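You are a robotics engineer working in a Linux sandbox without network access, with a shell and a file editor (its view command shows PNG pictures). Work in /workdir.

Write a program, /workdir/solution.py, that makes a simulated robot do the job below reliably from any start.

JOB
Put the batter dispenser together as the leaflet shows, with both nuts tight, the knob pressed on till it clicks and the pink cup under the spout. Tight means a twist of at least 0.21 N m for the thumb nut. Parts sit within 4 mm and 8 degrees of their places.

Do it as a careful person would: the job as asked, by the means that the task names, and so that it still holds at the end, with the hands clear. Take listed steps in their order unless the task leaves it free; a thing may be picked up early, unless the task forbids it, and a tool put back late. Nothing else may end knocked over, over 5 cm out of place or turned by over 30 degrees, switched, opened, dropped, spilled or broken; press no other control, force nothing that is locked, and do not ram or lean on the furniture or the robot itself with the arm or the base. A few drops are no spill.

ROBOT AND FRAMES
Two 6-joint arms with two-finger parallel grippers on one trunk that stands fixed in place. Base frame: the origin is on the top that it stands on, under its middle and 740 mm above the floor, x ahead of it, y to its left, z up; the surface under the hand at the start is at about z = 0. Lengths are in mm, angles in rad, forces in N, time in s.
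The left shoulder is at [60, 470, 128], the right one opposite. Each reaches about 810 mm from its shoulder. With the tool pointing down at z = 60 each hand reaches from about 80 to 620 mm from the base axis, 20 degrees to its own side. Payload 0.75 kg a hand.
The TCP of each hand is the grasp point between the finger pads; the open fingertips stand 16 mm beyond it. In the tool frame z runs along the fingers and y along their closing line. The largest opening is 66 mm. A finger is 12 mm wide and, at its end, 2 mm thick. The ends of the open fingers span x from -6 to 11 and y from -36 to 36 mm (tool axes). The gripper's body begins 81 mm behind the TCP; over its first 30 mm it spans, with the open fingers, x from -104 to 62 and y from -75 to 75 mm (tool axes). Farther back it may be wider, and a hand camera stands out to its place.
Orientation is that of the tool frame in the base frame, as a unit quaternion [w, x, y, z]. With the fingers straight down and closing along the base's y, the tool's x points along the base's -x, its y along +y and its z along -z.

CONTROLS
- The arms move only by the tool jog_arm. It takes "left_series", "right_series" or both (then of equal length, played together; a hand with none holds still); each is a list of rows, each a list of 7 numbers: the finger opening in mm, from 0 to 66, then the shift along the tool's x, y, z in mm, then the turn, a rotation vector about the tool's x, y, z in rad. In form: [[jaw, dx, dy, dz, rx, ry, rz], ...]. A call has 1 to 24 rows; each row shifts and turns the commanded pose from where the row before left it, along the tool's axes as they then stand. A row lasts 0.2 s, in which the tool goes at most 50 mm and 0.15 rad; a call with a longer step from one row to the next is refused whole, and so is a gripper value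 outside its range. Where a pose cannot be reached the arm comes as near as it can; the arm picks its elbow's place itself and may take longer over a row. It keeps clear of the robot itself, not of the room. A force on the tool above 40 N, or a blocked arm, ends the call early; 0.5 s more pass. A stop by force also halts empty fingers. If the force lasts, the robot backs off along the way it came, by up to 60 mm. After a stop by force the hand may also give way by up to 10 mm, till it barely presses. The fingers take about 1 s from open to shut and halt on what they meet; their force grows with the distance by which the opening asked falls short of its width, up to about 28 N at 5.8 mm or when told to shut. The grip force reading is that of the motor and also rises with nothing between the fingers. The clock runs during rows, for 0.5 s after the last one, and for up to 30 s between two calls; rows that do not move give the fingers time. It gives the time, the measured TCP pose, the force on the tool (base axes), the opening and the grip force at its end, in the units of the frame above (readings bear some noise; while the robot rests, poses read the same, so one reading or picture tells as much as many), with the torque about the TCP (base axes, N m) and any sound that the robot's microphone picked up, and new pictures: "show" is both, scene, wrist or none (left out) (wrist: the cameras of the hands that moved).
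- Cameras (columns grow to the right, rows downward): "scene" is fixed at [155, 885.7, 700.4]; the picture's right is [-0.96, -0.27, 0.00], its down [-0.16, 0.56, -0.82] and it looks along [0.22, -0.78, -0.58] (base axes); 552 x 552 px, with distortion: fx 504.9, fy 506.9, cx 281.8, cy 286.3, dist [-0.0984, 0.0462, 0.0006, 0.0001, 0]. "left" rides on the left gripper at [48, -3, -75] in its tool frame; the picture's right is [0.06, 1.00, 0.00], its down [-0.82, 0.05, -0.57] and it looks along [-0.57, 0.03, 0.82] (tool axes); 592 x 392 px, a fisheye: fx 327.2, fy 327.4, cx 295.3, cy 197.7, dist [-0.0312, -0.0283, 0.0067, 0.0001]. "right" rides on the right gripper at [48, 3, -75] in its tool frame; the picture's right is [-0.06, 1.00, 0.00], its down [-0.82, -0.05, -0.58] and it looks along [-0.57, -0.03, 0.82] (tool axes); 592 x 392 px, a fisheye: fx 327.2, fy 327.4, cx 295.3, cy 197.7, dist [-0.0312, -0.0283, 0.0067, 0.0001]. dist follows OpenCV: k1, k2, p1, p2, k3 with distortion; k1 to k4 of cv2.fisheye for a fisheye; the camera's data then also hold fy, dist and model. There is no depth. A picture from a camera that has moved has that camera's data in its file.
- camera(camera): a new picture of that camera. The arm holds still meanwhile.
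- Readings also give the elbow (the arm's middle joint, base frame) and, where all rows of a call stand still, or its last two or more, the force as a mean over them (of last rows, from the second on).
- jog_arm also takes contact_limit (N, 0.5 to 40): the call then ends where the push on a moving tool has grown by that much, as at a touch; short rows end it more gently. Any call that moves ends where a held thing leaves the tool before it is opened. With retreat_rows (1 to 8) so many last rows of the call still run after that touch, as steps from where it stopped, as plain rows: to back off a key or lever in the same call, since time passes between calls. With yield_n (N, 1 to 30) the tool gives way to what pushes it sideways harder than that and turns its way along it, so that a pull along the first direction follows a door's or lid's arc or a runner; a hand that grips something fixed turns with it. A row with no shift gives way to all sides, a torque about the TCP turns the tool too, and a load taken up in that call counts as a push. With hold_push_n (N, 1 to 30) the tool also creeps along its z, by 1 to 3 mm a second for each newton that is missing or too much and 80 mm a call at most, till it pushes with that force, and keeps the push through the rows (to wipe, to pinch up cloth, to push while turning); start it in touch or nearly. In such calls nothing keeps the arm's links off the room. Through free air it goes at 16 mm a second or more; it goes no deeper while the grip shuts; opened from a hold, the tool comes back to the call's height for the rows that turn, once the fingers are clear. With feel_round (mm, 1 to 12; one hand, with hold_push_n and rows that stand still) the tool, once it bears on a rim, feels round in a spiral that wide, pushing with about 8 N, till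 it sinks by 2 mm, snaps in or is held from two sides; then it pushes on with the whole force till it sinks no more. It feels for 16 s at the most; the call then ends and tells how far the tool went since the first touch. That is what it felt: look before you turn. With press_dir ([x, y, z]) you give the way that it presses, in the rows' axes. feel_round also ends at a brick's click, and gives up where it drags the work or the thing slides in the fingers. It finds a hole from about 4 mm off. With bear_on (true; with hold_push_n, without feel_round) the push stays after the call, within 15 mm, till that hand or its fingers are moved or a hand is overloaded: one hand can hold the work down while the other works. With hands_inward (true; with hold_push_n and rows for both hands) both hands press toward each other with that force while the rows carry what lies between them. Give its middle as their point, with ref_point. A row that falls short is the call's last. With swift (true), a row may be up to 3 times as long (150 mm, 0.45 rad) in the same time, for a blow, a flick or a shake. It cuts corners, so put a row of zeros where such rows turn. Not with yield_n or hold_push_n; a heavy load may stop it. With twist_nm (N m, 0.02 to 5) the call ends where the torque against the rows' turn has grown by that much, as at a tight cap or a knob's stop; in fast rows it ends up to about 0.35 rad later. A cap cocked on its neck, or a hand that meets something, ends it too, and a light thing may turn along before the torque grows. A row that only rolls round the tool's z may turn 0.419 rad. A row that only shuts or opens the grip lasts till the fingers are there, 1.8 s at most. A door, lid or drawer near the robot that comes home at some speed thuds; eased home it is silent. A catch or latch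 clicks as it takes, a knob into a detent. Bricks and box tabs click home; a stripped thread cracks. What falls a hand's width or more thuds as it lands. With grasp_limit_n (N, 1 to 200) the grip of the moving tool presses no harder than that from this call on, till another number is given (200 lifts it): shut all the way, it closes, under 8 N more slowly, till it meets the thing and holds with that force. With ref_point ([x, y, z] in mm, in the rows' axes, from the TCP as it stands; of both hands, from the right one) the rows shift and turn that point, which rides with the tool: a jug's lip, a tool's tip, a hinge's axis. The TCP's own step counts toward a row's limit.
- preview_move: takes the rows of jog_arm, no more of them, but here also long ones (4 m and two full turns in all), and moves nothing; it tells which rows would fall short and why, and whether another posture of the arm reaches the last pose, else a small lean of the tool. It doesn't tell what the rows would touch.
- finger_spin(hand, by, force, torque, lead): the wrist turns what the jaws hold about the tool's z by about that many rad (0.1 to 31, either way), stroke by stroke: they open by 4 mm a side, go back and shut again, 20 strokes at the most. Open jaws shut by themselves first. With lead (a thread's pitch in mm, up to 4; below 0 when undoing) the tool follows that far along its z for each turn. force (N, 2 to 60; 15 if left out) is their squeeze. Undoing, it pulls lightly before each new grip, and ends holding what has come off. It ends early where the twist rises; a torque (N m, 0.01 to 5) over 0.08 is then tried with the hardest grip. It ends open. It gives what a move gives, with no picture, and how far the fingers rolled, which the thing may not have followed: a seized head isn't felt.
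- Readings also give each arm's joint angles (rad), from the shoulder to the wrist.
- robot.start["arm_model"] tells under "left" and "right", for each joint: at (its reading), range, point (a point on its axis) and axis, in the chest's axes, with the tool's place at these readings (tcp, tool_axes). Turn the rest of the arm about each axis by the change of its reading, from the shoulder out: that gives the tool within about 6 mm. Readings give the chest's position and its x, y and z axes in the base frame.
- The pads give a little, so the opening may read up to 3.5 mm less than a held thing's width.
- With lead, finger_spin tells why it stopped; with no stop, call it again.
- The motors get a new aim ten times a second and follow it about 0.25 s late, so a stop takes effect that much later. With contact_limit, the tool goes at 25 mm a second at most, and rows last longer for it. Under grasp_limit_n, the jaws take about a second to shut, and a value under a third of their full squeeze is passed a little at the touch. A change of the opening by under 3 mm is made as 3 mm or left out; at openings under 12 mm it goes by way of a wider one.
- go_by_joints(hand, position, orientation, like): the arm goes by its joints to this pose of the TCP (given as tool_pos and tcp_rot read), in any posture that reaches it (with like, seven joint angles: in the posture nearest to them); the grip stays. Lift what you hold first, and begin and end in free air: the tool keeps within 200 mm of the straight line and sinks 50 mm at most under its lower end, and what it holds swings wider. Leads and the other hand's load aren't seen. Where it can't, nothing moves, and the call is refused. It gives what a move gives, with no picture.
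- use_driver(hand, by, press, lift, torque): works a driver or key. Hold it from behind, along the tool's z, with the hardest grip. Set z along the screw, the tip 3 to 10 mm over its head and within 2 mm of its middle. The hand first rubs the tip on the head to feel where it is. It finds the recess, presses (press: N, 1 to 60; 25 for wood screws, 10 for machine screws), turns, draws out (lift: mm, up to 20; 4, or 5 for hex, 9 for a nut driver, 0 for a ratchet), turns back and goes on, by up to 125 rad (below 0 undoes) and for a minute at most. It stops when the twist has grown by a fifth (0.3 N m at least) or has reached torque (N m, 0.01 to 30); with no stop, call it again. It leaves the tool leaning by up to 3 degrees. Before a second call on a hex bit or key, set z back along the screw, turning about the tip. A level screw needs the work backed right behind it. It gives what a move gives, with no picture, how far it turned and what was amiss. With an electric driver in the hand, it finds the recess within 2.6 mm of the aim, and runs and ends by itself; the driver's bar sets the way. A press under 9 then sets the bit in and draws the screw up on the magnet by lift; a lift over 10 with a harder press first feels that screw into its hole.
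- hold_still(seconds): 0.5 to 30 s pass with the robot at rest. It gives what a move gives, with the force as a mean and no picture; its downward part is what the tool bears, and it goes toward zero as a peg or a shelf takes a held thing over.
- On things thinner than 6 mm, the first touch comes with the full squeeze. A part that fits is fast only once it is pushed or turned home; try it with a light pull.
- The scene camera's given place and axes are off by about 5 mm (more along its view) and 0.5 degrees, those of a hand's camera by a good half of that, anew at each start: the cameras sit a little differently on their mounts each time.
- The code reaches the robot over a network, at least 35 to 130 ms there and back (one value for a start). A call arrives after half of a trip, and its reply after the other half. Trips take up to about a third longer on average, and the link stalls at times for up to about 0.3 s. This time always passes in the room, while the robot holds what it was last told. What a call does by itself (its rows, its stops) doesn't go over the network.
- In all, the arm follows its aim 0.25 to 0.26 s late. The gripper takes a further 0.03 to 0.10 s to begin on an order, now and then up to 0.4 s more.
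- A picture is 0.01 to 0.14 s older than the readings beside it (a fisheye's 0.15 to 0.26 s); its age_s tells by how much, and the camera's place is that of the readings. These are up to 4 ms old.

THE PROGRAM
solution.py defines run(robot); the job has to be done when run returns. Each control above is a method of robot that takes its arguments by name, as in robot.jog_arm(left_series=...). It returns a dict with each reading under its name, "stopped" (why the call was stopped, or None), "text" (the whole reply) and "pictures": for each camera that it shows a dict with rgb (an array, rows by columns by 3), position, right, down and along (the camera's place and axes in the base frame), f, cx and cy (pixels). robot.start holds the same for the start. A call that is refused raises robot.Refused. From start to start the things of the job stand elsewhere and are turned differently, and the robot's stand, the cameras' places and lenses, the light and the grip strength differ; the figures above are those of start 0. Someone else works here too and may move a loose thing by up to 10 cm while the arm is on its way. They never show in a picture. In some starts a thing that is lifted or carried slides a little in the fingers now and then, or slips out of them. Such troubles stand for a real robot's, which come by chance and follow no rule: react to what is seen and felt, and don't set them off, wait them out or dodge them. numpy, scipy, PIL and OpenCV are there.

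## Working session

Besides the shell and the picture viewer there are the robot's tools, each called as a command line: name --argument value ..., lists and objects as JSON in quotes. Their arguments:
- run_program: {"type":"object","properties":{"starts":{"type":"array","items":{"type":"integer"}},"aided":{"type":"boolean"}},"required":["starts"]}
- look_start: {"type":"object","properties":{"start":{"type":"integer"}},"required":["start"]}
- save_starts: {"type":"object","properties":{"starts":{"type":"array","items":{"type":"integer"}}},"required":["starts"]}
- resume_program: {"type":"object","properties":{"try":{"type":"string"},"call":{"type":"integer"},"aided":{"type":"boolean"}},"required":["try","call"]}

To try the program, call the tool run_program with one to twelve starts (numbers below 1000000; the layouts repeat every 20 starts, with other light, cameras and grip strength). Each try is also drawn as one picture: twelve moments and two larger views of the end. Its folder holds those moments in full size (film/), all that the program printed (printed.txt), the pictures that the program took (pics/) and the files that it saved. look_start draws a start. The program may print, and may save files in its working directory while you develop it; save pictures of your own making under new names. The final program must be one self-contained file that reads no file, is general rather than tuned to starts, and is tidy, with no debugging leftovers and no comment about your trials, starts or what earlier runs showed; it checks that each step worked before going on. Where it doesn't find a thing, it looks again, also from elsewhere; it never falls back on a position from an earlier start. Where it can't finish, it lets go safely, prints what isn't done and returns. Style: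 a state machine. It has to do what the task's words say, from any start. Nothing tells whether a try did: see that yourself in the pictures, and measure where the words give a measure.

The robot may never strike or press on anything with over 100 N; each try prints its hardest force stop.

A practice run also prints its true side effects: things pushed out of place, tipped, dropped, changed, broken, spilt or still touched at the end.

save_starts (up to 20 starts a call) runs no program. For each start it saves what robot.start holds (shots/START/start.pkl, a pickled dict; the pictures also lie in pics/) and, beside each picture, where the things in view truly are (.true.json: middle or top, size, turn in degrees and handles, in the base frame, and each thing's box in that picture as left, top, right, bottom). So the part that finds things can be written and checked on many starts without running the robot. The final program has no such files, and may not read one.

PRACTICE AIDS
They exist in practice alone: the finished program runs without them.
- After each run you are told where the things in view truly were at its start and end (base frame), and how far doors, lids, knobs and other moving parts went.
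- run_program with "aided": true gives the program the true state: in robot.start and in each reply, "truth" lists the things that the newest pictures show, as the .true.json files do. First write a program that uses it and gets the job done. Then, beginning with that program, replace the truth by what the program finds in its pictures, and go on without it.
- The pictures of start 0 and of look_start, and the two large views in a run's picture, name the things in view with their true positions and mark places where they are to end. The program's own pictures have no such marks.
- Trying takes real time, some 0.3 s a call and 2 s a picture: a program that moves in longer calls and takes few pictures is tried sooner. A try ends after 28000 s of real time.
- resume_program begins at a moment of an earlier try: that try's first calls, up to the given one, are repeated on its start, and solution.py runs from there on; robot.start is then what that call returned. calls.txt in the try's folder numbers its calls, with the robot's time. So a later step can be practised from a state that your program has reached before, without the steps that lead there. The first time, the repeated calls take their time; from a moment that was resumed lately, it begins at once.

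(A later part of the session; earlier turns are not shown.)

View /tmp/m0.png

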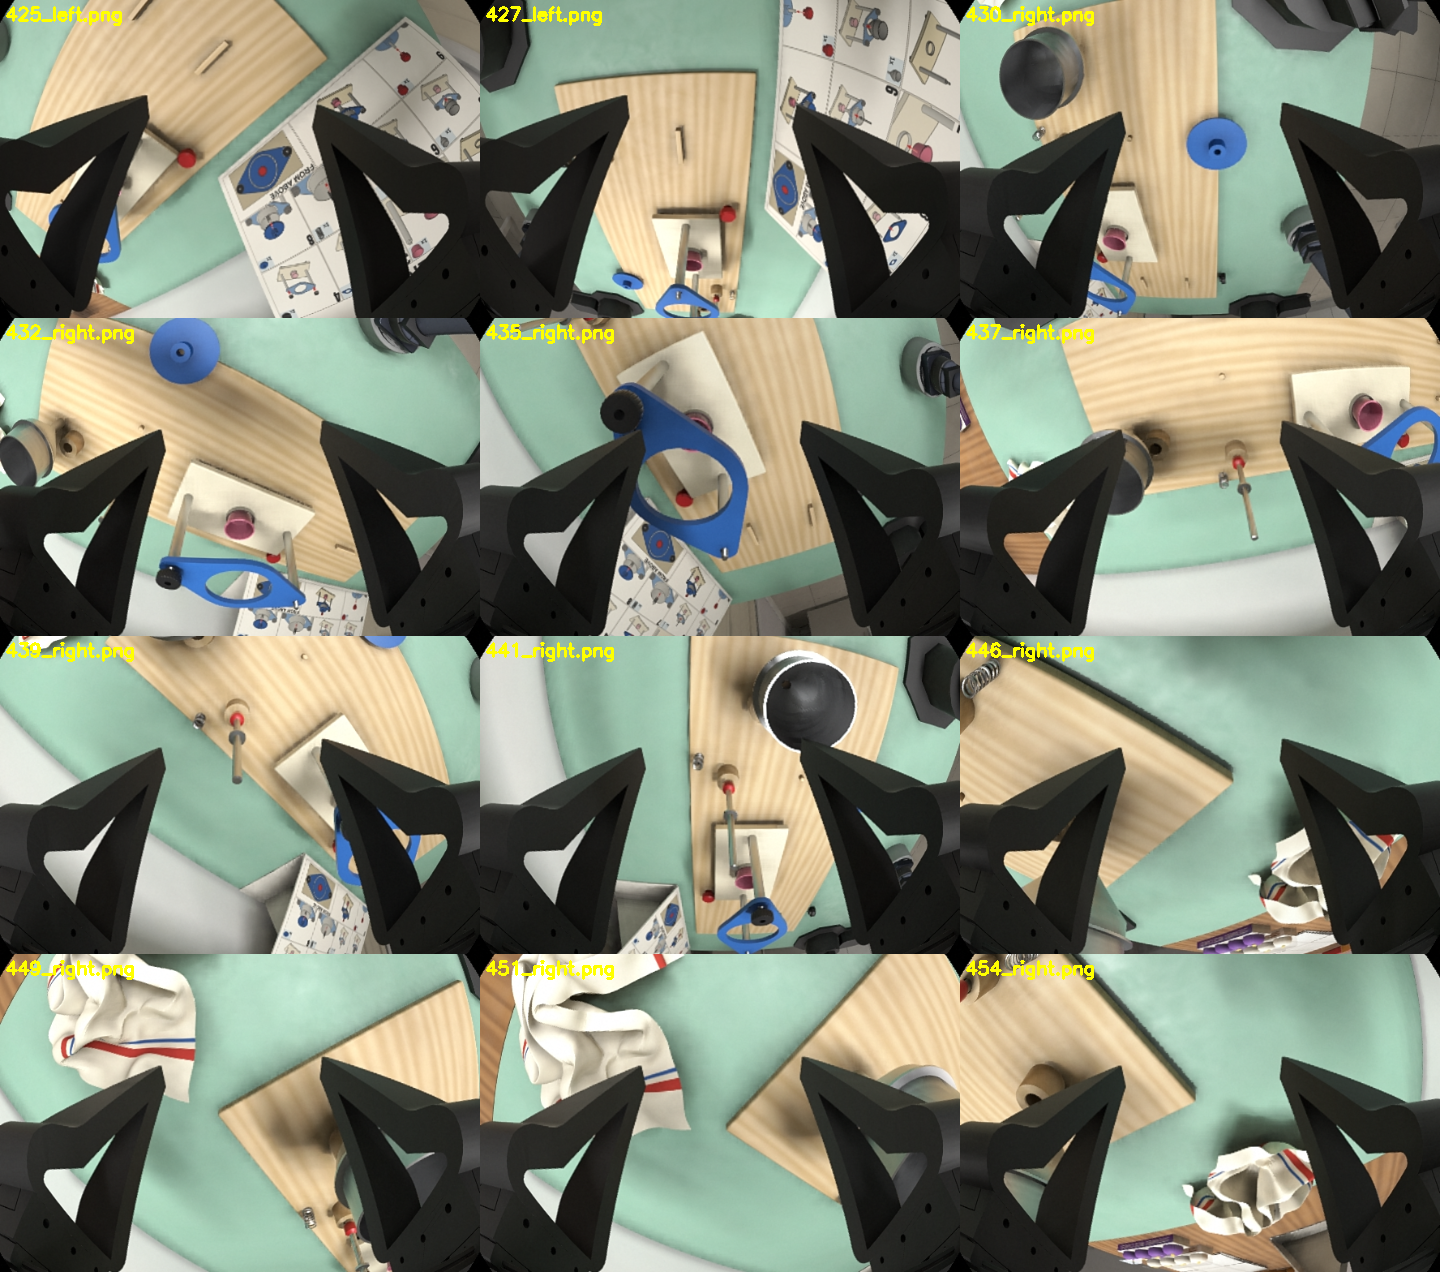

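View /tmp/m2.png

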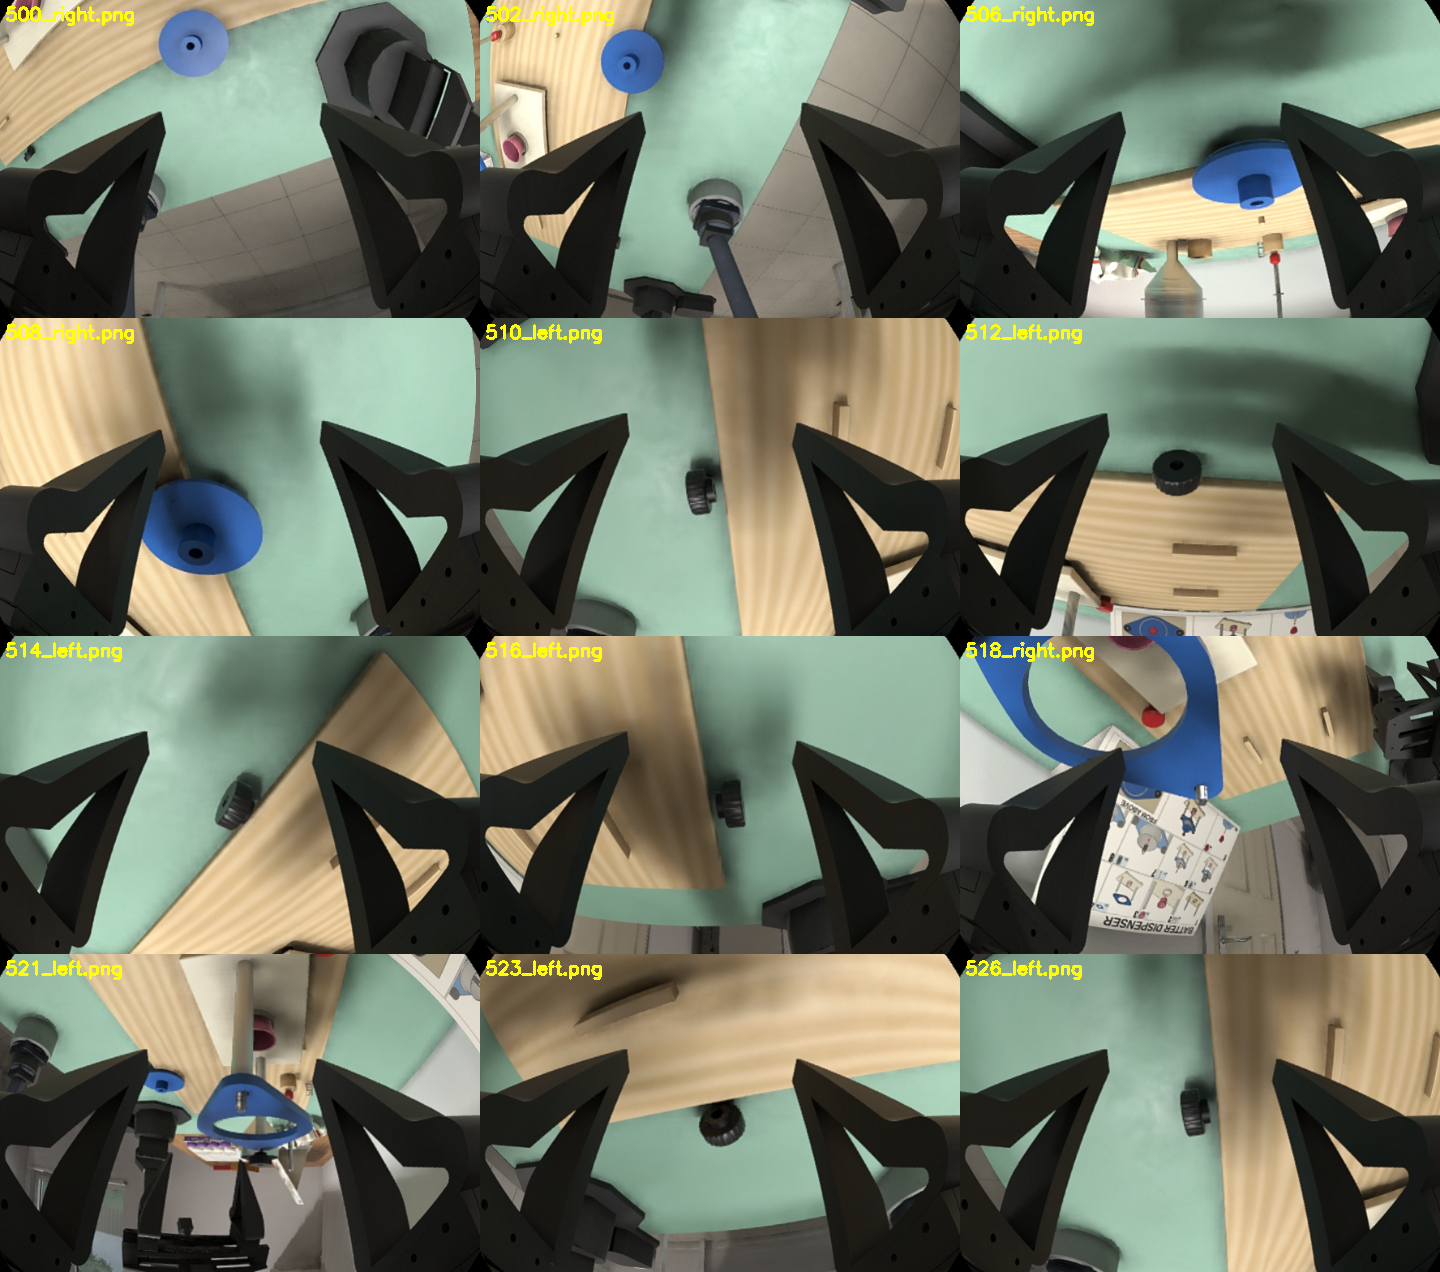

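```bash
cd /workdir/runs/064_start2033; ls pics/*.png | xargs -n1 basename | sort -n | tail -66 | head -20 | tr '\n' ' '; python3 - <<'E'
import cv2,glob,os,numpy as np
fs=sorted(glob.glob('pics/*.png'),key=lambda f:int(os.path.basename(f).split('_')[0]))[-58:-46]
ims=[]
for f in fs:
    im=cv2.imread(f);im=cv2.resize(im,(480,318));cv2.putText(im,os.path.basename(f),(5,20),0,0.6,(0,255,255),2);ims.append(im)
cv2.imwrite('/tmp/m0.png',np.vstack([np.hstack(ims[i:i+3]) for i in range(0,12,3)]))
E
ls /workdir/runs | grep -E "start(13|33|53|73|93|113|133|153|173|193|213|233|1013|1113|1213|1313|1033)$"
```

```text
320_right.png 322_left.png 324_left.png 328_left.png 333_left.png 341_left.png 343_left.png 353_left.png 355_left.png 359_right.png 364_right.png 376_right.png 379_right.png 380_left.png 382_right.png 383_left.png 392_right.png 393_left.png 399_right.png 401_right.png 011_start33
031_start53
032_start73
033_start93
034_start113
036_start133
038_start173
040_start193
055_start1113
058_start233
059_start1213
061_start1213
062_start1213
```

View /tmp/m0.png

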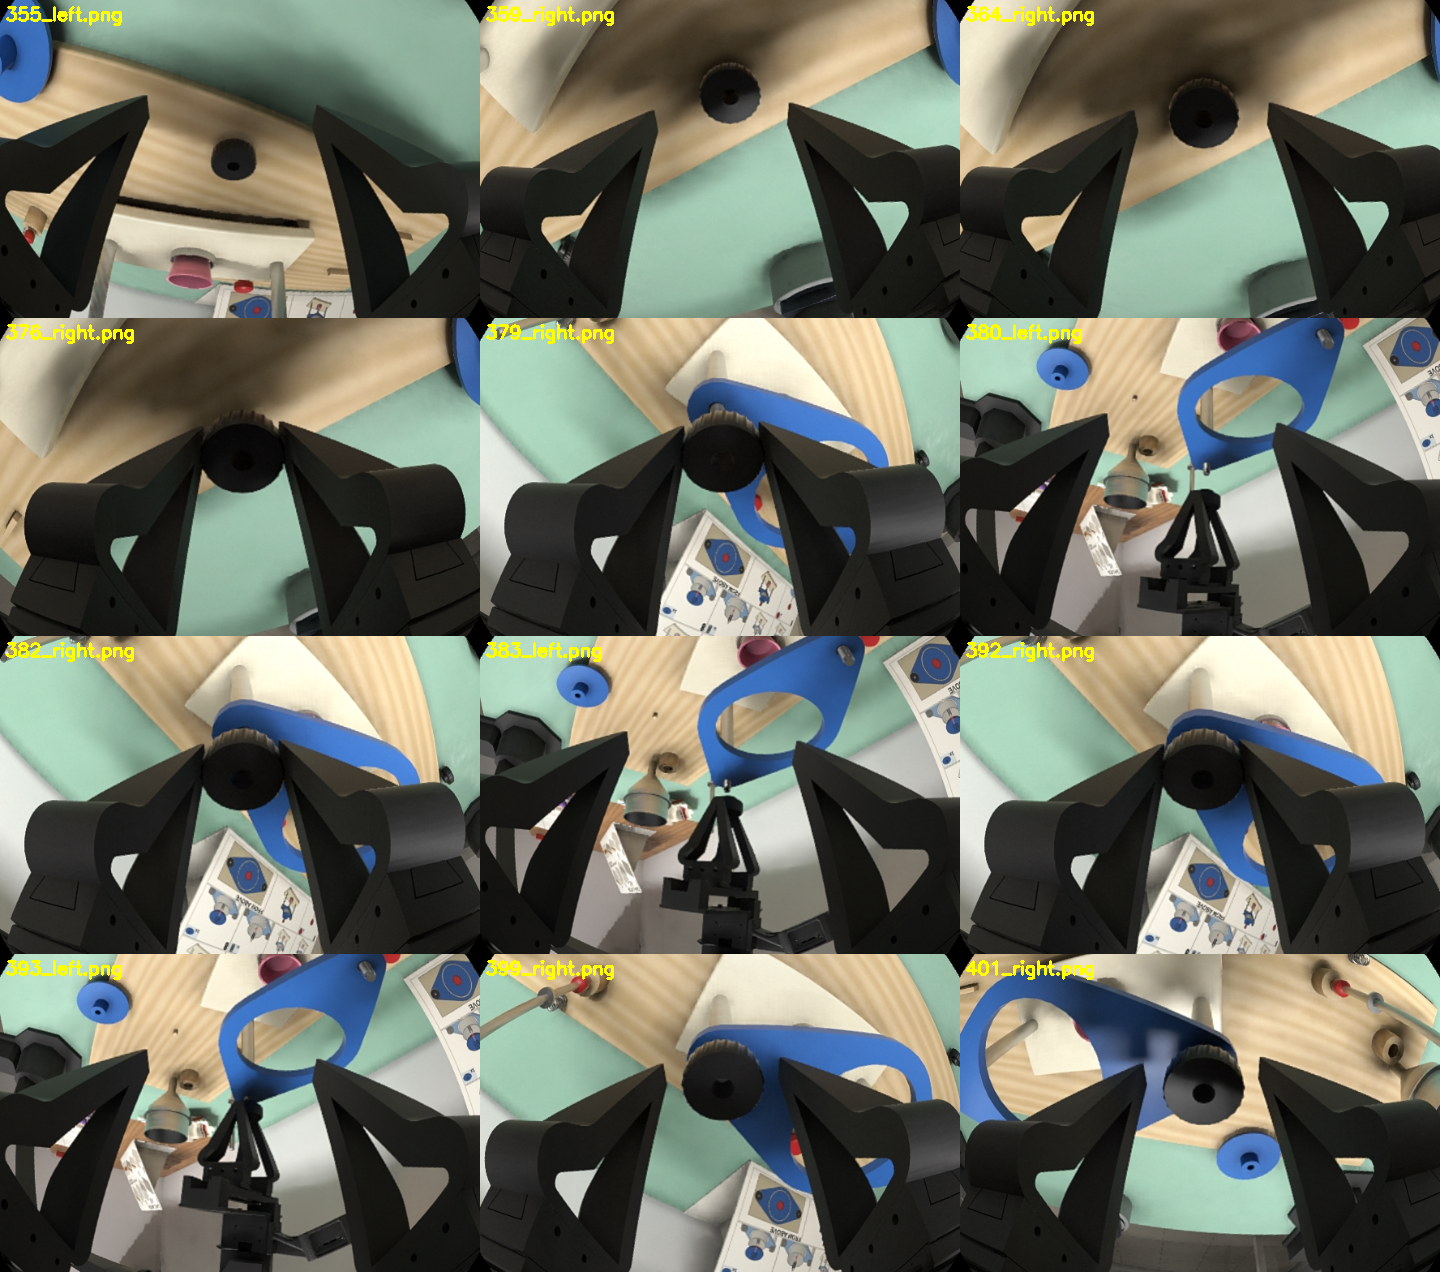

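```bash
cd /workdir; cat src/82_stand.py; cat dev/debug.py
```

```text
# -------------------------------------------------------------------------- the stand
# A nut is spun with the fingers straight down, and both hands have to reach the middle. A stand that is
# too far off for that, or not level, is taken to a better site by its posts.
# The functions here take one pose of the stand or a stack of them.

NUT_REACH, MIDDLE_REACH, LIFTING_REACH, TAKE_UP, CARRIED = 505.0, np.array([600.0, 575.0]), 590.0, 12.0, 7.0
FEET = np.array([(x, y, 0) for x in (-100, 100) for y in (-50, 50)])
LATTICE, LATTICE_STEP = np.array(list(itertools.product(range(-24, 13), range(-14, 15), range(-13, 14)))), np.array([15, 15, 10 * DEG])


def place_each(frames, points):
    return np.asarray(points, float) @ frames[..., :3, :3].swapaxes(-1, -2) + frames[..., None, :3, 3]


def levelled(frame):
    return pose(np.r_[frame[:2, 3], BOARD_TOP], swing(frame[:3, 2], Z) @ frame[:3, :3])


def reaches(rig, frames):
    """How far the two posts and the middle lie from each shoulder."""
    spots = place_each(frames, [POST_SPAN * X, -POST_SPAN * X, 0 * X])
    return np.array([norm((spots - hand.shoulder())[..., :2]).T for hand in rig.hands])


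def out_of_reach(rig, frames):
    """By how much the work on the stand lies too far from the shoulders."""
    far = reaches(rig, frames)
    return np.maximum(far[:, :2].min(0).max(0) - NUT_REACH, (far[:, 2].T - MIDDLE_REACH).max(-1))


def insets(board, frames):
    """How far each foot is from the board's edge, below zero beside the board."""
    return (BOARD_HALF - abs(local(board.frame, place_each(frames, FEET))[..., :2])).min(-1)


def plate_gaps(frames, part):
    """How far the plate lies from what stands up of a part, seen from above."""
    cloud = place(part.frame, part.skin)
    cloud = cloud[(cloud[:, 2] < 120) & (cloud[:, 2] > (BOARD_TOP + 4 if part.name == "board" else -20))]
    cloud = np.unique((cloud / 6).round() * [6, 6, 0], axis=0)
    return np.hstack([norm((abs(place_each(np.linalg.inv(some), cloud)[..., :2]) - PLATE_HALF).clip(0)).min(-1)
                      for some in np.array_split(frames, 1 + len(frames) // 500)])


def slides(planner, stand, first):
    """Ways over a lattice from a pose to good sites, the left hand at the first post: (cost, poses, small parts in the way) each."""
    frames = np.tile(levelled(first), (len(LATTICE), 1, 1))
    frames[:, :3, :3] = Rotation.from_rotvec((LATTICE * LATTICE_STEP)[:, 2:] * Z).as_matrix() @ frames[0, :3, :3]
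    frames[:, :2, 3] += (LATTICE * LATTICE_STEP)[:, :2]
    far, feet, here = reaches(planner.rig, frames), insets(planner.board, frames), norm(LATTICE) == 0
    beyond_lift, far, off = (far[[1, 1, 0, 0], [1, 1, 0, 0]].T - LIFTING_REACH).clip(0), np.maximum(far[0, 0], far[1, 1]), feet < 4
    keep = (far < max(far[here][0], 620) + 15) & (off <= off[here]).all(1) & (frames[:, 0, 3] > 170)
    cells, frames, far, feet, off, beyond_lift = [values[keep] for values in (LATTICE, frames, far, feet, off, beyond_lift)]
    start = here[keep].argmax()
    gaps = {part: plate_gaps(frames, part) for part in planner.world.parts if part is not stand}
    met = {part: gap < min(gap[start] - 1, 13) for part, gap in gaps.items()}
    small = sum(hit for part, hit in met.items() if part.name in SMALL)
    blocked = np.any([hit for part, hit in met.items() if part.name not in SMALL], 0)
    room = np.min([np.where(met[part], ROOMY, gap) for part, gap in gaps.items() if part is not planner.board], 0)
    toll = (1 + 8 * small + (far - 560).clip(0) / 40 + (30 - room).clip(0) / 10) * (1 + 5 * (off & (feet > -20)).any(1))
    pairs = cKDTree(cells).query_pairs(1.8, output_type="ndarray")
    a, b = np.vstack([pairs, pairs[:, ::-1]]).T
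    a, b = np.array([a, b])[:, ~blocked[b] & (off[b] <= off[a]).all(1)]
    dragged_onto_board = ((feet[b].clip(-20, 4) - feet[a].clip(-20, 4)).clip(0) * beyond_lift[a]).sum(1)
    lengths = norm((cells[a] - cells[b]) * [0.075, 0.075, 0.12]) * (toll[a] + toll[b]) / 2 + dragged_onto_board / 300
    costs, before = shortest_path(csr_matrix((lengths, (a, b)), (len(cells),) * 2), indices=start, return_predecessors=True)
    reach = out_of_reach(planner.rig, frames)
    costs += small + (45 - room).clip(0) / 15 + (reach + 30).clip(0) / 30 + (18 - feet.min(1)).clip(0) / 10
    costs[off.any(1) | (reach > -5)] = np.inf
    for _ in range(20):
        chain = [costs.argmin()]
        if np.isfinite(costs[chain[0]]):
            while chain[0] != start:
                chain.insert(0, before[chain[0]])
            yield costs[chain[-1]], frames[chain], [part for part, hit in met.items() if hit[chain].any()]
            costs[norm(cells - cells[chain[-1]]) < 2.1] = np.inf


def post_holds(planner, spaces, frames, ends):
    """A hold for each hand on its post that serves through all the poses, or None. The hand that reaches farther chooses first."""
    grip, chosen, clear = GRIPS["stand"][0], {}, []
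    holds = [hold_at(grip, pitch * DEG, 1, heading * DEG) for pitch in grip.pitches for heading in range(0, 360, 15)]
    samples = frames[np.linspace(0, len(frames) - 1, 2 + len(frames) // 4).astype(int)]
    for side in np.argsort(-reaches(planner.rig, frames[0]).diagonal()):
        hand, options = planner.rig.hands[side], []
        for hold in ends[side] @ holds:
            within = norm(backed(frames @ hold, TOOL)[:, :3, 3] - hand.shoulder()).max() < STRETCHED - 5
            if within and all(space.along([frame @ hold], 20) for space, frame in zip(clear, samples)):
                options.append((hold, [backed(frames[0] @ hold, APPROACH), *(frames @ hold), backed(frames[-1] @ hold, APPROACH)]))
        found = planner.best(spaces[side], options, 10)
        if not found:
            return None
        chosen[hand] = found[1]
        arms = [hand.links(min(hand.postures(tool), key=discomfort)) for tool in samples @ found[1]]
        clear = [Space(planner.rig.other(hand), planner.board, [arm_skin(arm, gape(grip))], gape(grip)) for arm in arms]
    return chosen


def stand_passage(planner, stand):
    """The best way for the stand, or else the first part of one, that the hands can follow: (poses, holds, parts in the way), or None."""
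    spaces = [planner.space(hand, gape(stand.grip), [stand], True) for hand in planner.rig.hands]
    ways = sorted((way for spin in stand.spins() for way in slides(planner, stand, stand.frame @ spin)), key=lambda way: way[0])
    for share, (_, frames, in_way) in itertools.product((1, 0.6, 0.35, 0.2, 0.12), ways):
        frames, flip = frames[:int(share * len(frames)) + 1], inverse(frames[0]) @ levelled(stand.frame)
        holds = len(frames) > 1 and post_holds(planner, spaces, np.array([stand.frame @ flip, *frames]), stand.spins())
        if holds:
            return frames @ flip, {hand: flip @ hold for hand, hold in holds.items()}, in_way
    return None


import os,pickle,time
np.set_printoptions(precision=1,suppress=True,linewidth=200)
_T0=time.time();_N=[0]
def log(*a):
    with open('log.txt','a') as f: print('%4d %4.0f'%(_N[0],time.time()-_T0),*a,file=f)
def describe(p): return '%s %s deg'%(p[:3,3],turn_of(p[:3,:3])/DEG)
_K=[0]
def debug_views(w,views,parts):
    ims=[]
    for v in views:
        p=parts[0];at=p.pose_at(v.joints);c=place(at,p.middle);s=float(np.clip(norm(v.eye-c)/327*400/(2.3*p.reach+25),0.8,3))
        im=cv2.resize((255*(v.rgb[...,::-1]/255.)**0.65).astype(np.uint8),None,fx=s,fy=s,interpolation=cv2.INTER_CUBIC)
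        for q in parts:
            P,uv,n=w.world.visible(v,q)
            if len(P):
                r,g=v.edges(uv,n,1);ok=(abs(r)<0.9)&(g>3)
                for u,o in zip((uv+.5)*s-.5,ok): cv2.circle(im,tuple(int(x) for x in np.round(u*16)),14,(0,255,0) if o else (0,0,255),-1,cv2.LINE_AA,4)
        x,y=np.clip(v.project(c),0,[592,392])*s;pad=cv2.copyMakeBorder(im,200,200,200,200,0);o=pad[int(y):int(y)+400,int(x):int(x)+400]
        o=np.ascontiguousarray(o[::-1,::-1]);cv2.putText(o,'%d %s %s'%(_N[0],p.name,getattr(v.owner,'name','scene')),(4,16),0,0.55,(0,255,255),1);ims.append(o)
    os.makedirs('dbg',exist_ok=True)
    for o in ims[:4]: cv2.imwrite('dbg/%03d_%04d.jpg'%(_K[0],_N[0]),o);_K[0]+=1
class Spy:
    """counts calls, keeps the newest truth, logs odd texts"""
    def __init__(s,robot): s.robot=robot;s.start=robot.start;s.Refused=robot.Refused;s.truth=robot.start.get('truth')
    def __getattr__(s,name):
        if name.startswith('__'): raise AttributeError(name)
        f=getattr(s.robot,name)
        def call(**kw):
            _N[0]+=1;r=s.last=f(**kw)
            if r.get('truth'): s.truth=r['truth']
            extra=[l for l in r['text'].split('\n') if not l.startswith(('time_s','left_','right_','chest','truth')) and l.strip() and 'joints allow' not in l and not l.startswith('stops so far')]
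            if name!='camera' and (extra or r.get('stopped')): log('  <%s>'%name,r.get('stopped'),' | '.join(extra)[:500])
            return r
        return call
def truth_line(w,*names):
    T=getattr(w.rig.robot,'truth',None) or []
    for t in T:
        if any(n in t['name'].split()[-1] for n in names): log('   TRUTH',t['name'],t.get('centre'),t.get('yaw'),t.get('tilt'),t.get('foot_top_z'))

_pic=Rig.picture
def _picture(s,hand):
    s.robot.last=None;v=_pic(s,hand)
    os.makedirs('views',exist_ok=True);r=s.robot.last;p=dict(r['pictures'][hand.name]);p['rgb']=cv2.imencode('.png',np.asarray(p['rgb']))[1]
    pickle.dump(dict(picture=p,hand=hand.name,joints={h.name:q for h,q in v.joints.items()},openings={h.name:q for h,q in v.openings.items()},truth=r.get('truth')),open('views/%04d.pkl'%_N[0],'wb'))
    return v
Rig.picture=_picture
def load_views(rig,folder,first=0,last=1e9):
    import glob
    out=[];H={h.name:h for h in rig.hands}
    for f in sorted(glob.glob(folder+'/views/*.pkl')):
        if first<=int(f[-8:-4])<=last:
            d=pickle.load(open(f,'rb'));d['picture']['rgb']=cv2.imdecode(d['picture']['rgb'],1)
            out.append(View(d['picture'],H[d['hand']],{H[k]:q for k,q in d['joints'].items()},{H[k]:q for k,q in d['openings'].items()}));out[-1].truth=d['truth'];out[-1].n=int(f[-8:-4])
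    return out
def dev_run(robot,stop_at=None,patch=None):
    """runs the state machine, saving the job before each state; /workdir/dev/resume.txt names a saved one"""
    spy=Spy(robot);f='/workdir/dev/resume.txt'
    if robot.start['time_s']>1:
        job,name,_N[0]=load_job(open(f).read().strip());job.rig.robot=spy;state=getattr(job,name)
        for p in job.stock+[job.board]:
            q=Part(p.name);p.grip,p.solids,p.skin=q.grip,q.solids,q.skin;p.held_solids=getattr(p,"held_solids",q.solids)
        fix_job(job)
    else: job=Job(spy);state=job.survey
    os.makedirs('states',exist_ok=True)
    while state:
        job.rig.robot=None;pickle.dump((job,state.__name__,_N[0]),open('states/%04d_%s.pkl'%(_N[0],state.__name__),'wb'));job.rig.robot=spy
        log('STATE',state.__name__,job.step and job.step.label)
        if stop_at and stop_at(job,state.__name__): break
        state=job.advance(state) if hasattr(job,'advance') else state()
    return job
_move=Rig.move
TRACE=[False]
def _mv(s,paths,stride=35.0,free=True):
    b={h:(h.joints,h.command,h.slack()) for h in paths}
    _move(s,paths,stride,free)
    for h,p in paths.items():
        if TRACE[0] and travel(p[-1],b[h][0])<25:
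            log('       want',(p[-1]-b[h][0])*1e3,'cmd',(h.command-b[h][1])*1e3,'got',(h.joints-b[h][0])*1e3,'slack',b[h][2]*1e3,'play',h.friction(h.joints)[1][:3]*1e3)
Rig.move=_mv
def dev_load(robot): return dev_run(robot,lambda j,s:True)

class _U(pickle.Unpickler):
    def find_class(s,m,n):
        if n=='Step': return _OldStep
        return super().find_class(m,n)
class _OldStep(tuple):
    def __new__(c,*a): return tuple.__new__(c,a)
def load_job(f): return _U(open(f,'rb')).load()
def fix_job(job):
    new=lambda s:[t for t in STEPS if t.name==s[1] and np.sign(t.seat[0])==np.sign(s[5][0])][0]
    job.mounted={new(s):p for s,p in job.mounted.items()}
    if job.step: job.step=new(job.step)
    job.planner.dice=np.random.default_rng(0);job.planner.whim=0.
    if not hasattr(job,'taken_from'): job.taken_from=None if job.origin is None else job.origin@job.plan.hold
    job.rig.clicks=getattr(job.rig,'clicks',0)
    for p in job.stock+[job.board]: p.held_solids=getattr(p,'held_solids',p.solids);p.mark=Part(p.name).mark
    for h in job.rig.hands: h.last_gape=getattr(h,'last_gape',47.);h.hues=getattr(h,'hues',np.zeros((201,201)));h.trail=getattr(h,'trail',[])
    for k,v in dict(tightness=dict.fromkeys(STEPS[2:4],0.),at_guide=False,origin=None,counts=collections.Counter(),stand_ready=True,clicks_before=0,idle_twists={h:[0.05] for h in job.rig.hands}).items():
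        if not hasattr(job,k): setattr(job,k,v)
_play=Rig.play
def _pl(s,tracks,stride=35.0,rest=1,**o):
    b={h:(h.joints,h.command,h.drift.copy()) for h in tracks}
    try: _play(s,tracks,stride,rest,**o)
    finally:
        r=s.robot.last
        with open('trace.pkl','ab') as f:
            for h in tracks: pickle.dump(dict(n=_N[0],hand=h.name,q0=b[h][0],c0=b[h][1],drift=b[h][2],q=h.joints,c=h.command,stride=stride,rest=rest,f=r[h.name+'_wrist_force'],t=r[h.name+'_ft_torque'],
                load=next((p.name for p in s.world.parts if p.holder is h),None),text=r['text'] if _N[0]%40==0 else None,keys=list(r) if _N[0]%40==0 else None),f)
Rig.play=_pl

# ---- own drops, to test the recovery
DROP={}
_jog=Rig.jog
def _dropjog(s,series,**o):
    h=DROP.get('hand')
    if h in series:
        rows=np.array(series[h]);rows[max(DROP['left'],0):,0]=DROP['open'];DROP['left']-=len(rows);series={**series,h:rows}
    return _jog(s,series,**o)
Rig.jog=_dropjog
_go=Worker.go
def _dropgo(s,hand,goal,jaw=None):
    part=s.load(hand);k=len(getattr(s,'mounted',()))
    if part and k in DROP.get('steps',()) and s.stand_ready and travel(hand.joints,goal)>80:
        DROP['steps'].remove(k);n=max(travel(hand.joints,goal)/35,4)
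        DROP.update(hand=hand,left=int(DROP['dice'].uniform(0,1.1)*n),open=min(66,hand.opening+14));log('DROP',part.name,DROP['left'],'of',int(n))
        try: _go(s,hand,goal,jaw)
        finally: DROP['hand']=None
        if hand.opening<part.grip.width+3 and part.name!='funnel': s.rig.set_jaws([hand],DROP['open'])
        s.rig.set_jaws([hand],0);raise Trouble('dropped on purpose')
    _go(s,hand,goal,jaw)
Worker.go=_dropgo
def arm_drops(count):
    seed=int(os.getcwd().split('start')[-1]);DROP['dice']=np.random.default_rng(seed);DROP['steps']=set(DROP['dice'].permutation(9)[:count].tolist());log('DROPS',DROP['steps'])
```

View /tmp/m1.png

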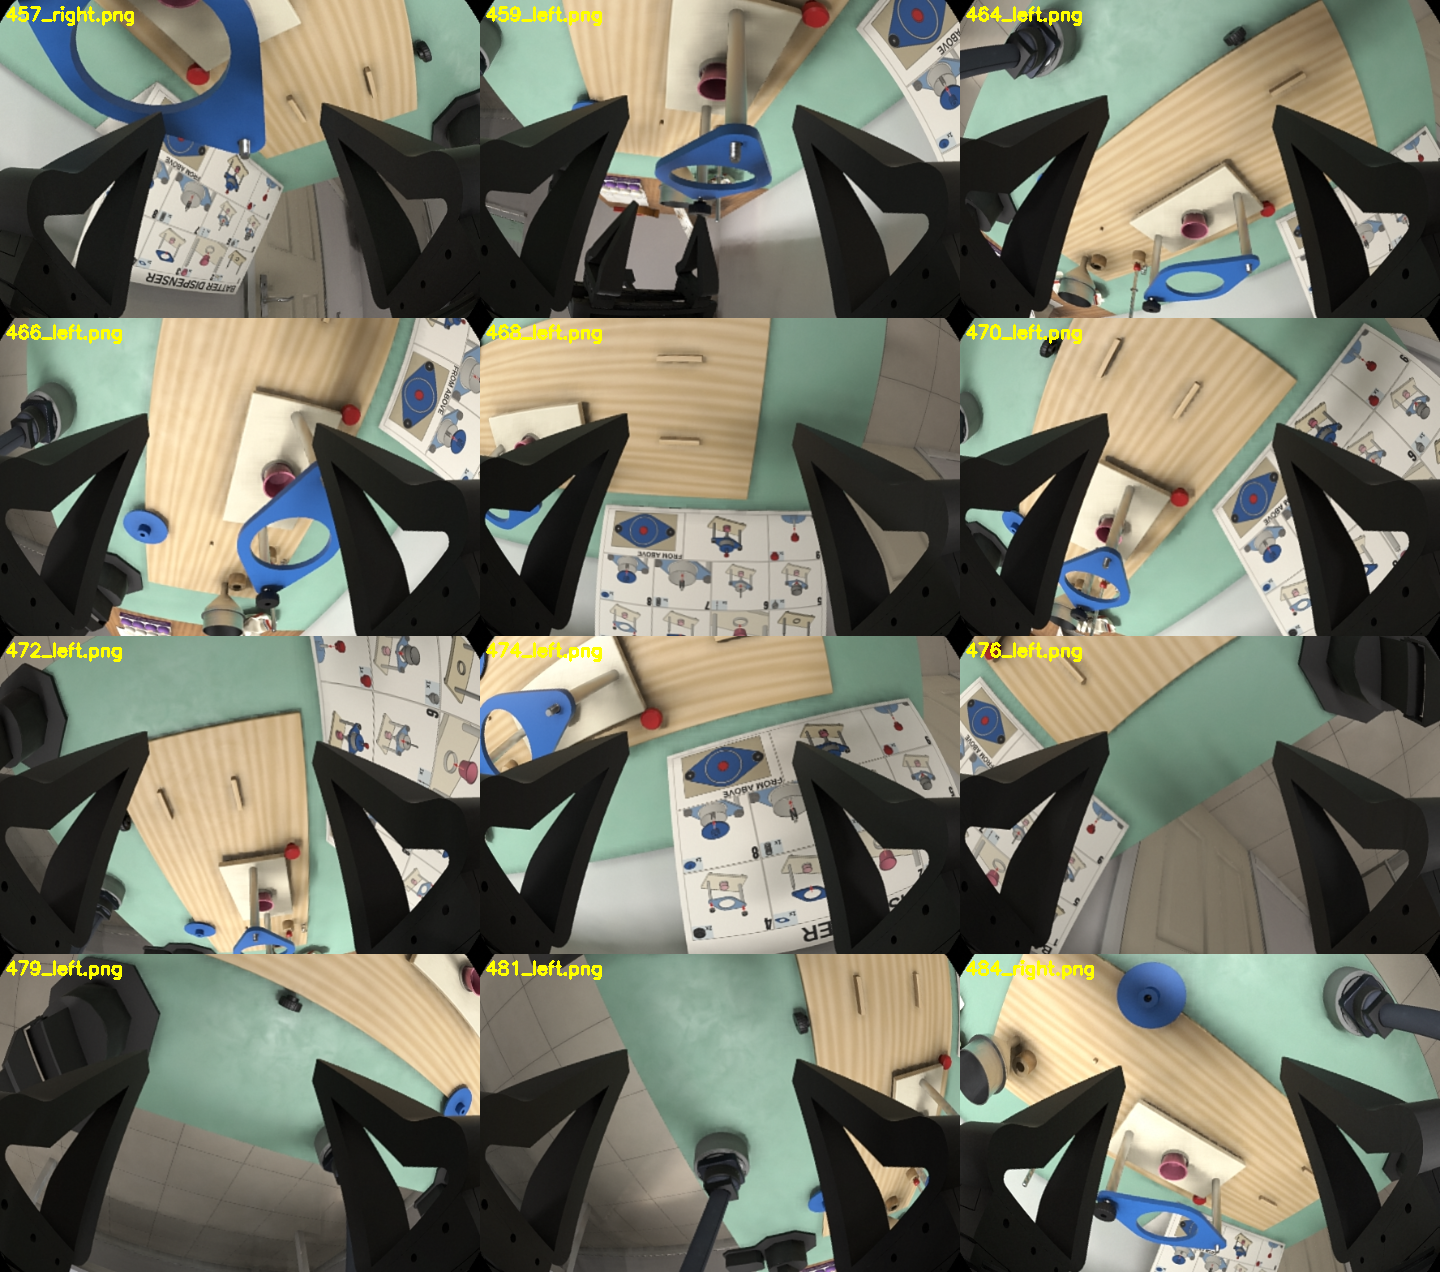

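```bash
cd /workdir; cat src/78_finder.py
```

```text
# ----------------------------------------------------------------------------- finding

# The outline of the bare part of the table, in the board's frame.
TABLE = np.array([(-425, -440, 0), (375, -440, 0), (375, 590, 0), (-425, 590, 0), (-425, -440, 0)])


def table_grid(step):
    xs, ys = np.arange(-116, 760, step), np.arange(-560, 560, step)
    return np.stack(np.meshgrid(xs, ys, [0.0], indexing="ij"), -1)[:, :, 0]


def colour_share(masks, colour, points):
    """In what share of the views, each within its mask, a point has the colour; near views count for more."""
    hits, total = np.zeros(points.shape[:-1]), np.zeros(points.shape[:-1])
    for view, mask in masks.items():
        pixels = view.project(points)
        weight = sample(mask, pixels) * (250 / norm(points - view.eye).clip(250)) ** 2
        hits += weight * sample(view.tints[colour], pixels) / 255
        total += weight
    return hits / (total + 0.15)


def attitudes(part):
    """The rotations in which a part is looked for."""
    if part.name == "leaflet":
        return [turn(Z * yaw * DEG) @ turn(Y * LEAFLET_LEAN) for yaw in range(-30, 31, 5)]
    if part.name in ("stand", "yoke"):
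        return [turn(Z * yaw * DEG) for yaw in range(0, 180, 5)]
    tilts = dict(funnel=(0, 66, 75, 180), rod=(0, 84, 96), spring=(0, 90), lid=(0, 17, 150, 180)).get(part.name, (0, 22, 48, 75, 100, 135, 180))
    return [turn(Z * heading) @ turn(Y * tilt * DEG) for tilt in tilts
            for heading in np.linspace(0, 2 * np.pi, 1 + int((14 + part.reach / 4) * np.sin(tilt * DEG)), endpoint=False)]


def all_attitudes(part):
    """Rotations all round, as far as they differ for the part."""
    flat = part.name == "yoke"
    return [turn(Z * heading) @ turn(Y * tilt) @ turn(Z * spin) for tilt in np.arange(0, 91 if flat else 181, 15) * DEG
            for heading in np.linspace(0, 2 * np.pi, 1 + int(24 * np.sin(tilt)), endpoint=False) for spin in np.arange(0, 180 if flat else 1, 15) * DEG]


class Finder:
    """Finds parts by their colour, then by their outline, in several views at once."""

    def __init__(self, world, board):
        self.world, self.board, self.dice = world, board, np.random.default_rng(0)

    def find_board(self, views):
        """Finds the board as wood on green, and calibrates the arms on it."""
        grid, masks, options = table_grid(8), {view: view.free for view in views}, []
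        wood = (colour_share(masks, "wood", grid) - colour_share(masks, "green", grid)).astype(np.float32)
        offsets = np.stack(np.meshgrid(*[np.arange(-480, 481, 8)] * 2, [0], indexing="ij"), -1)[:, :, 0]
        for yaw in np.arange(-45, 46, 2) * DEG:
            beyond = (abs(offsets @ turn(Z * yaw))[..., :2] - BOARD_HALF).max(-1)
            merit = cv2.filter2D(wood, -1, -np.sign(beyond) * (abs(beyond) < 48), borderType=cv2.BORDER_CONSTANT)
            options.append((merit.max(), pose(grid.reshape(-1, 3)[merit.argmax()], turn(Z * yaw))))
        saved = self.world.snapshot()
        self.world.put(self.board, max(options, key=lambda option: option[0])[1], spread(15, 0.2, 0.0005, 0.04))
        self.world.fit(views, [self.board], (24, 16, 10, 6, 4, 3, 2, 1.5, 1))
        log("   board", describe(self.board.frame), self.world.support(views, self.board))
        if self.world.support(views, self.board)[0] < SEEN:
            self.world.lose(self.board)
            self.world.restore(saved, views)
        return self.board.frame is not None

    def floor(self, points):
        """The height of what a thing at these points would lie on."""
        height = BOARD_TOP * (abs(local(self.board.frame, points)[..., :2]) < BOARD_HALF).all(-1)
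        for part in self.world.parts:
            if part.name == "stand":
                on_plate = (abs(local(part.frame, points)[..., :2]) < PLATE_HALF).all(-1)
                height = np.where(on_plate, part.frame[2, 3] + PLATE_TOP, height)
        return height

    def sunk(self, part):
        """How deep a small part would lie in its floor."""
        skin = place(part.frame, part.skin)
        return (self.floor(skin).min() - skin[:, 2].min()) * (part.name in SMALL)

    def unexplained(self, view, colour):
        """The mask of a view without the known things that might have this colour."""
        mask, clouds = view.free.copy(), list(FIXTURES)
        for part in self.world.parts:
            if colour in ("steel", "glint", "black", "pale") or COLOURS.get(part.name) in (colour, "pink") or part.name == "leaflet":
                flat = part is self.board or (part.name == "stand" and colour != "steel")
                clouds += [place(part.pose_at(view.joints), solid.skin(8)) for solid in part.solids[flat:]]
        for cloud in clouds:
            cloud = cloud[local(view.pose, cloud)[:, 2] > 0]
            if len(cloud) > 2:
                cv2.fillConvexPoly(mask, cv2.convexHull(view.project(cloud).round().astype(np.int32)), 0)
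        return cv2.erode(mask, np.ones((7, 7), np.uint8))

    def table_mask(self, view):
        outline = place(self.board.frame, np.linspace(TABLE[:-1], TABLE[1:], 20, axis=1).reshape(-1, 3))
        return cv2.fillPoly(np.zeros_like(view.free), [view.project(outline).round().astype(np.int32)], 1)

    def spots(self, views, part, count):
        """Places on the table that have the part's colour and that nothing known explains."""
        step = np.clip(part.reach / 8, 3, 8)
        grid = table_grid(step)
        heights = dict(leaflet=(50,), stand=(22,), funnel=(45, 100), rod=(8, PLUG), spring=(7, 14)).get(part.name, (part.middle[2],))
        masks, merit = {view: self.unexplained(view, COLOURS[part.name]) * self.table_mask(view) for view in views}, 0
        open_table = (norm(grid) > 75) & (np.hypot((grid[..., 0] - 60).clip(0), abs(grid[..., 1]) - 470) > 125)
        for height in heights:
            share = colour_share(masks, COLOURS[part.name], grid + Z * (self.floor(grid)[..., None] + height)) * open_table
            blur = min(part.reach, 100 if part.name != "rod" else 12) / 3 / step
            merit = np.maximum(merit, cv2.GaussianBlur(share, (0, 0), blur) - 0.5 * cv2.GaussianBlur(share, (0, 0), 3 * blur))
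        peaks = (merit == cv2.dilate(merit, np.ones((7, 7), np.uint8))) & (merit > max(0.04, 0.3 * merit.max()))
        return sorted(zip(merit[peaks], grid[peaks]), key=lambda peak: -peak[0])[:count]

    def merits(self, views, part, frame, motions, blur, covers=()):
        """How well the part's outline matches, to about blur mm, after each of some small motions (4 x 4) of the frame."""
        edges, total = 0, 1e-6
        for view in views:
            points, tangents = part.outline(frame, view.eye, max(part.reach / 12, 3) / 300)
            for cover in covers:
                shown = ~cover.hides(cover.frame, points, view.eye)
                points, tangents, total = points[shown], tangents[shown], total + 0.3 * np.sum(~shown)
            if len(points) > 8:
                zoom = max(np.round(800 / norm(view.eye - points.mean(0))) / 2, 1)
                pixels = view.project(points @ motions[:, :3, :3].transpose(0, 2, 1) + motions[:, None, :3, 3])
                edges += view.agreement(pixels, view.normals(points, tangents)[1], blur * zoom, part.glints()).sum(1) * zoom ** 0.5
                total += 0.7 * sample(view.free, pixels).sum(1) + 0.3 * len(points)
        return edges / total + np.zeros(len(motions))

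    def scatter(self, pivot, doubt, count):
        """Random small motions along and about the axes of a pivot; the first one is none."""
        steps = self.dice.normal(0, doubt, (count, 6)) * (np.arange(count) > 0)[:, None]
        motions = np.tile(np.eye(4), (count, 1, 1))
        motions[:, :3, :3], motions[:, :3, 3] = Rotation.from_rotvec(steps[:, 3:]).as_matrix(), steps[:, :3]
        return pivot @ motions @ inverse(pivot)

    def polish(self, views, part, frame, doubt, covers=()):
        """Climbs to the nearest pose that matches well: (merit, frame)."""
        for blur, share in ((3, 1.0), (2, 0.6), (1.5, 0.4), (1, 0.25), (1, 0.15)):
            motions = self.scatter(pose(place(frame, part.middle)), share * doubt, 120)
            merits = self.merits(views, part, frame, motions, blur, covers)
            frame = motions[merits.argmax()] @ frame
        return merits.max(), frame

    def find_coils(self, view, part, tilt):
        """Finds the wire of a held spring, whose many edges would mislead a plain fit; returns its support."""
        tool, options, fits = part.holder.tool(view.joints[part.holder]), [], []
        for phase in np.arange(12) * np.pi / 6:
            part.held_solids, frame = coil_solids(phase), tool @ part.frame
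            for share, count in ((1, 1500), (0.2, 300)):
                motions = self.scatter(tool @ pose(part.centre()), share * np.array([2.5, 0.2, 2.5, 0.005, tilt, 0.005]), count)
                merits = self.merits([view], part, frame, motions, 0.12)
                frame = motions[merits.argmax()] @ frame
            options.append((merits.max(), part.held_solids, inverse(tool) @ frame))
        for _, solids, frame in sorted(options, key=lambda option: -option[0])[:6]:
            saved, part.held_solids = self.world.snapshot(), solids
            self.world.put(part, frame, spread(2, 2, 0.03, 0.03), part.holder)
            self.world.fit([view], [part], (2, 1.5, 1, 1))
            fits.append((self.world.support([view], part)[0], self.world.snapshot()))
            self.world.restore(saved, [view])
        log("   coils", np.array([fit[0] for fit in fits]) * 100)
        support, snapshot = max(fits, key=lambda fit: fit[0])
        self.world.restore(snapshot, [view])
        return support

    def poses_at(self, views, part, spot):
        """The likeliest poses of a part that lies near a spot, and no lower than that: (merit, frame) each."""
        centre = np.r_[spot[:2], max(self.floor(spot), spot[2]) + min(part.middle[2], 50)]
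        views = [view for view in views if sample(view.free, view.project(centre[None]))[0] > 0] or views
        views = sorted(views, key=lambda view: norm(view.eye - centre))[:5]
        reach = dict(leaflet=160, funnel=40, rod=90, stand=75, yoke=40).get(part.name, 8)
        steps = np.linspace(-reach, reach, int(np.sqrt(reach) * 1.1) * 2 + 1)
        motions = np.array([pose((x, y, 0)) for x in steps for y in steps])
        found = []
        for rotation in attitudes(part):
            frame = pose(spot - rotation @ part.middle, rotation)
            skin = place(frame, part.skin)
            frame[2, 3] += (self.floor(skin).clip(spot[2]) - skin[:, 2]).max()
            for rise in dict(yoke=(0, 12), stand=(0, -6)).get(part.name, (0,)):
                merits = self.merits(views, part, shifted(frame, rise * Z), motions, 3 if reach > 8 else 1.5)
                found.append((merits.max() + 0.03 * (abs(rotation[2, 2]) > 0.99), shifted(motions[merits.argmax()] @ frame, rise * Z)))
        doubt = spread(steps[1] - steps[0], 3, 0, 0) + np.r_[0, 0, 0, np.full(3, min(5 / part.reach, 0.2))]
        found = sorted(found, key=lambda option: -option[0])
        best_of_each_tilt = np.unique([round(frame[2, 2], 2) for _, frame in found], return_index=True)[1]
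        polished = [self.polish(views, part, found[rank][1], doubt) for rank in sorted({0, 1, 2, 3, *best_of_each_tilt})]
        return sorted(polished, key=lambda option: -option[0])[:4] + [option for option in found[:8] if abs(option[1][2, 2]) > 0.99][:1]

    def choose(self, views, part, guesses, searches=()):
        """Enters the part at the best of some (bonus, frame) guesses, doubting those that hide most of it; returns its support, 0 if none fits."""
        fits, tilt = [], min(4 / part.reach, 0.15)
        for bonus, frame in guesses:
            saved = self.world.snapshot()
            self.world.put(part, frame, spread(3, 3, tilt, tilt))
            self.world.fit(views, [part], (2.5, 2, 1.5, 1, 1), searches)
            support, count = self.world.support(views, part)
            log("     ", part.name, "bonus %.2f support %.2f" % (bonus, support), count, place(part.frame, part.middle), "tilt %.0f" % (lean(part.frame) / DEG))
            if support > SEEN and count > 20:
                support -= 0.04 * np.clip(self.sunk(part) - 2, 0, 8)
                fits.append((support + bonus, support, count, self.world.snapshot()))
            self.world.restore(saved, views)
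            self.world.lose(part)
        if not fits:
            return 0.0
        most = max(fit[2] for fit in fits)
        _, support, _, snapshot = max(fits, key=lambda fit: fit[0] * min(2 * fit[2] / most, 1) ** 0.5)
        self.world.restore(snapshot, views)
        return support

    def find(self, views, part):
        """Enters the part where the views of the whole table show it; tells whether they do."""
        self.world.lose(part)
        found = []
        for tint, spot in self.spots(views, part, 3):
            if tint ** 2 * 0.3 > max([score for score, _ in found], default=0):
                found += [(merit * tint ** 2 / 2, frame) for merit, frame in self.poses_at(views, part, spot)]
        return self.choose(views, part, [guess for guess in sorted(found, key=lambda guess: -guess[0])[:5] if guess[0] > 0.015]) > 0

    def poses_about(self, views, part, anchor):
        """The likeliest poses of a part, in whatever attitude, that have its mark near an anchor: (merit, frame) each."""
        views = [view for view in views if sample(view.free, view.project(anchor[None]))[0] > 0]
        views = sorted(views, key=lambda view: norm(view.eye - anchor))[:5]
        stride, tilt, found = np.clip(part.reach / 10, 3, 10), min(8 / part.reach, 0.2), []
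        motions = np.array([pose(stride * np.array(shift)) for shift in itertools.product(range(-2, 3), repeat=3)])
        covers = [other for other in self.world.parts if other.name == "funnel"]
        for rotation in all_attitudes(part):
            frame = pose(anchor - rotation @ part.mark, rotation)
            merits = self.merits(views, part, frame, motions, 3, covers)
            found.append((merits.max(), motions[merits.argmax()] @ frame))
        found = sorted(found, key=lambda option: -option[0])[:6]
        return [self.polish(views, part, frame, spread(stride, stride, tilt, tilt), covers) for _, frame in found]

    def find_propped(self, views, part, seat):
        """Enters a part that has fallen onto or against the dispenser, at its colour or near its seat; tells whether it is there."""
        colour, steps, size = COLOURS[part.name], np.arange(-200, 201, 8.0), 12 if part.name == "rod" else part.reach
        grid = np.stack(np.meshgrid(seat[0, 3] + steps, seat[1, 3] + steps, np.arange(16, 280, 8.0), indexing="ij"), -1)
        share = gaussian_filter(colour_share({view: self.unexplained(view, colour) for view in views}, colour, grid), size / 24)
        anchors = grid.reshape(-1, 3)[share.argmax()], place(seat, part.mark) + 20 * Z
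        guesses = [(0, frame) for anchor in anchors for _, frame in self.poses_about(views, part, anchor)]
        if self.choose(views, part, guesses, (8, 4)) < PROPPED_SEEN:
            self.world.lose(part)
        return part.frame is not None

    def refind(self, views, part):
        """Enters the part anew from close views of the place where it was; tells whether they show it."""
        before, saved = part.frame, self.world.snapshot()
        if self.choose(views, part, [(0, before)], (10, 4)) < CLEARLY_SEEN:
            self.world.restore(saved, views)
            guesses = self.poses_at(views, part, part.centre() * [1, 1, 0])
            if part.reach > 40 and 10 * DEG < lean(before) < 170 * DEG:
                guesses += self.poses_about(views, part, place(before, part.mark))
            self.choose(views, part, [(0, frame) for _, frame in guesses] + [(0, before)], (4,))
        return part.frame is not None
```

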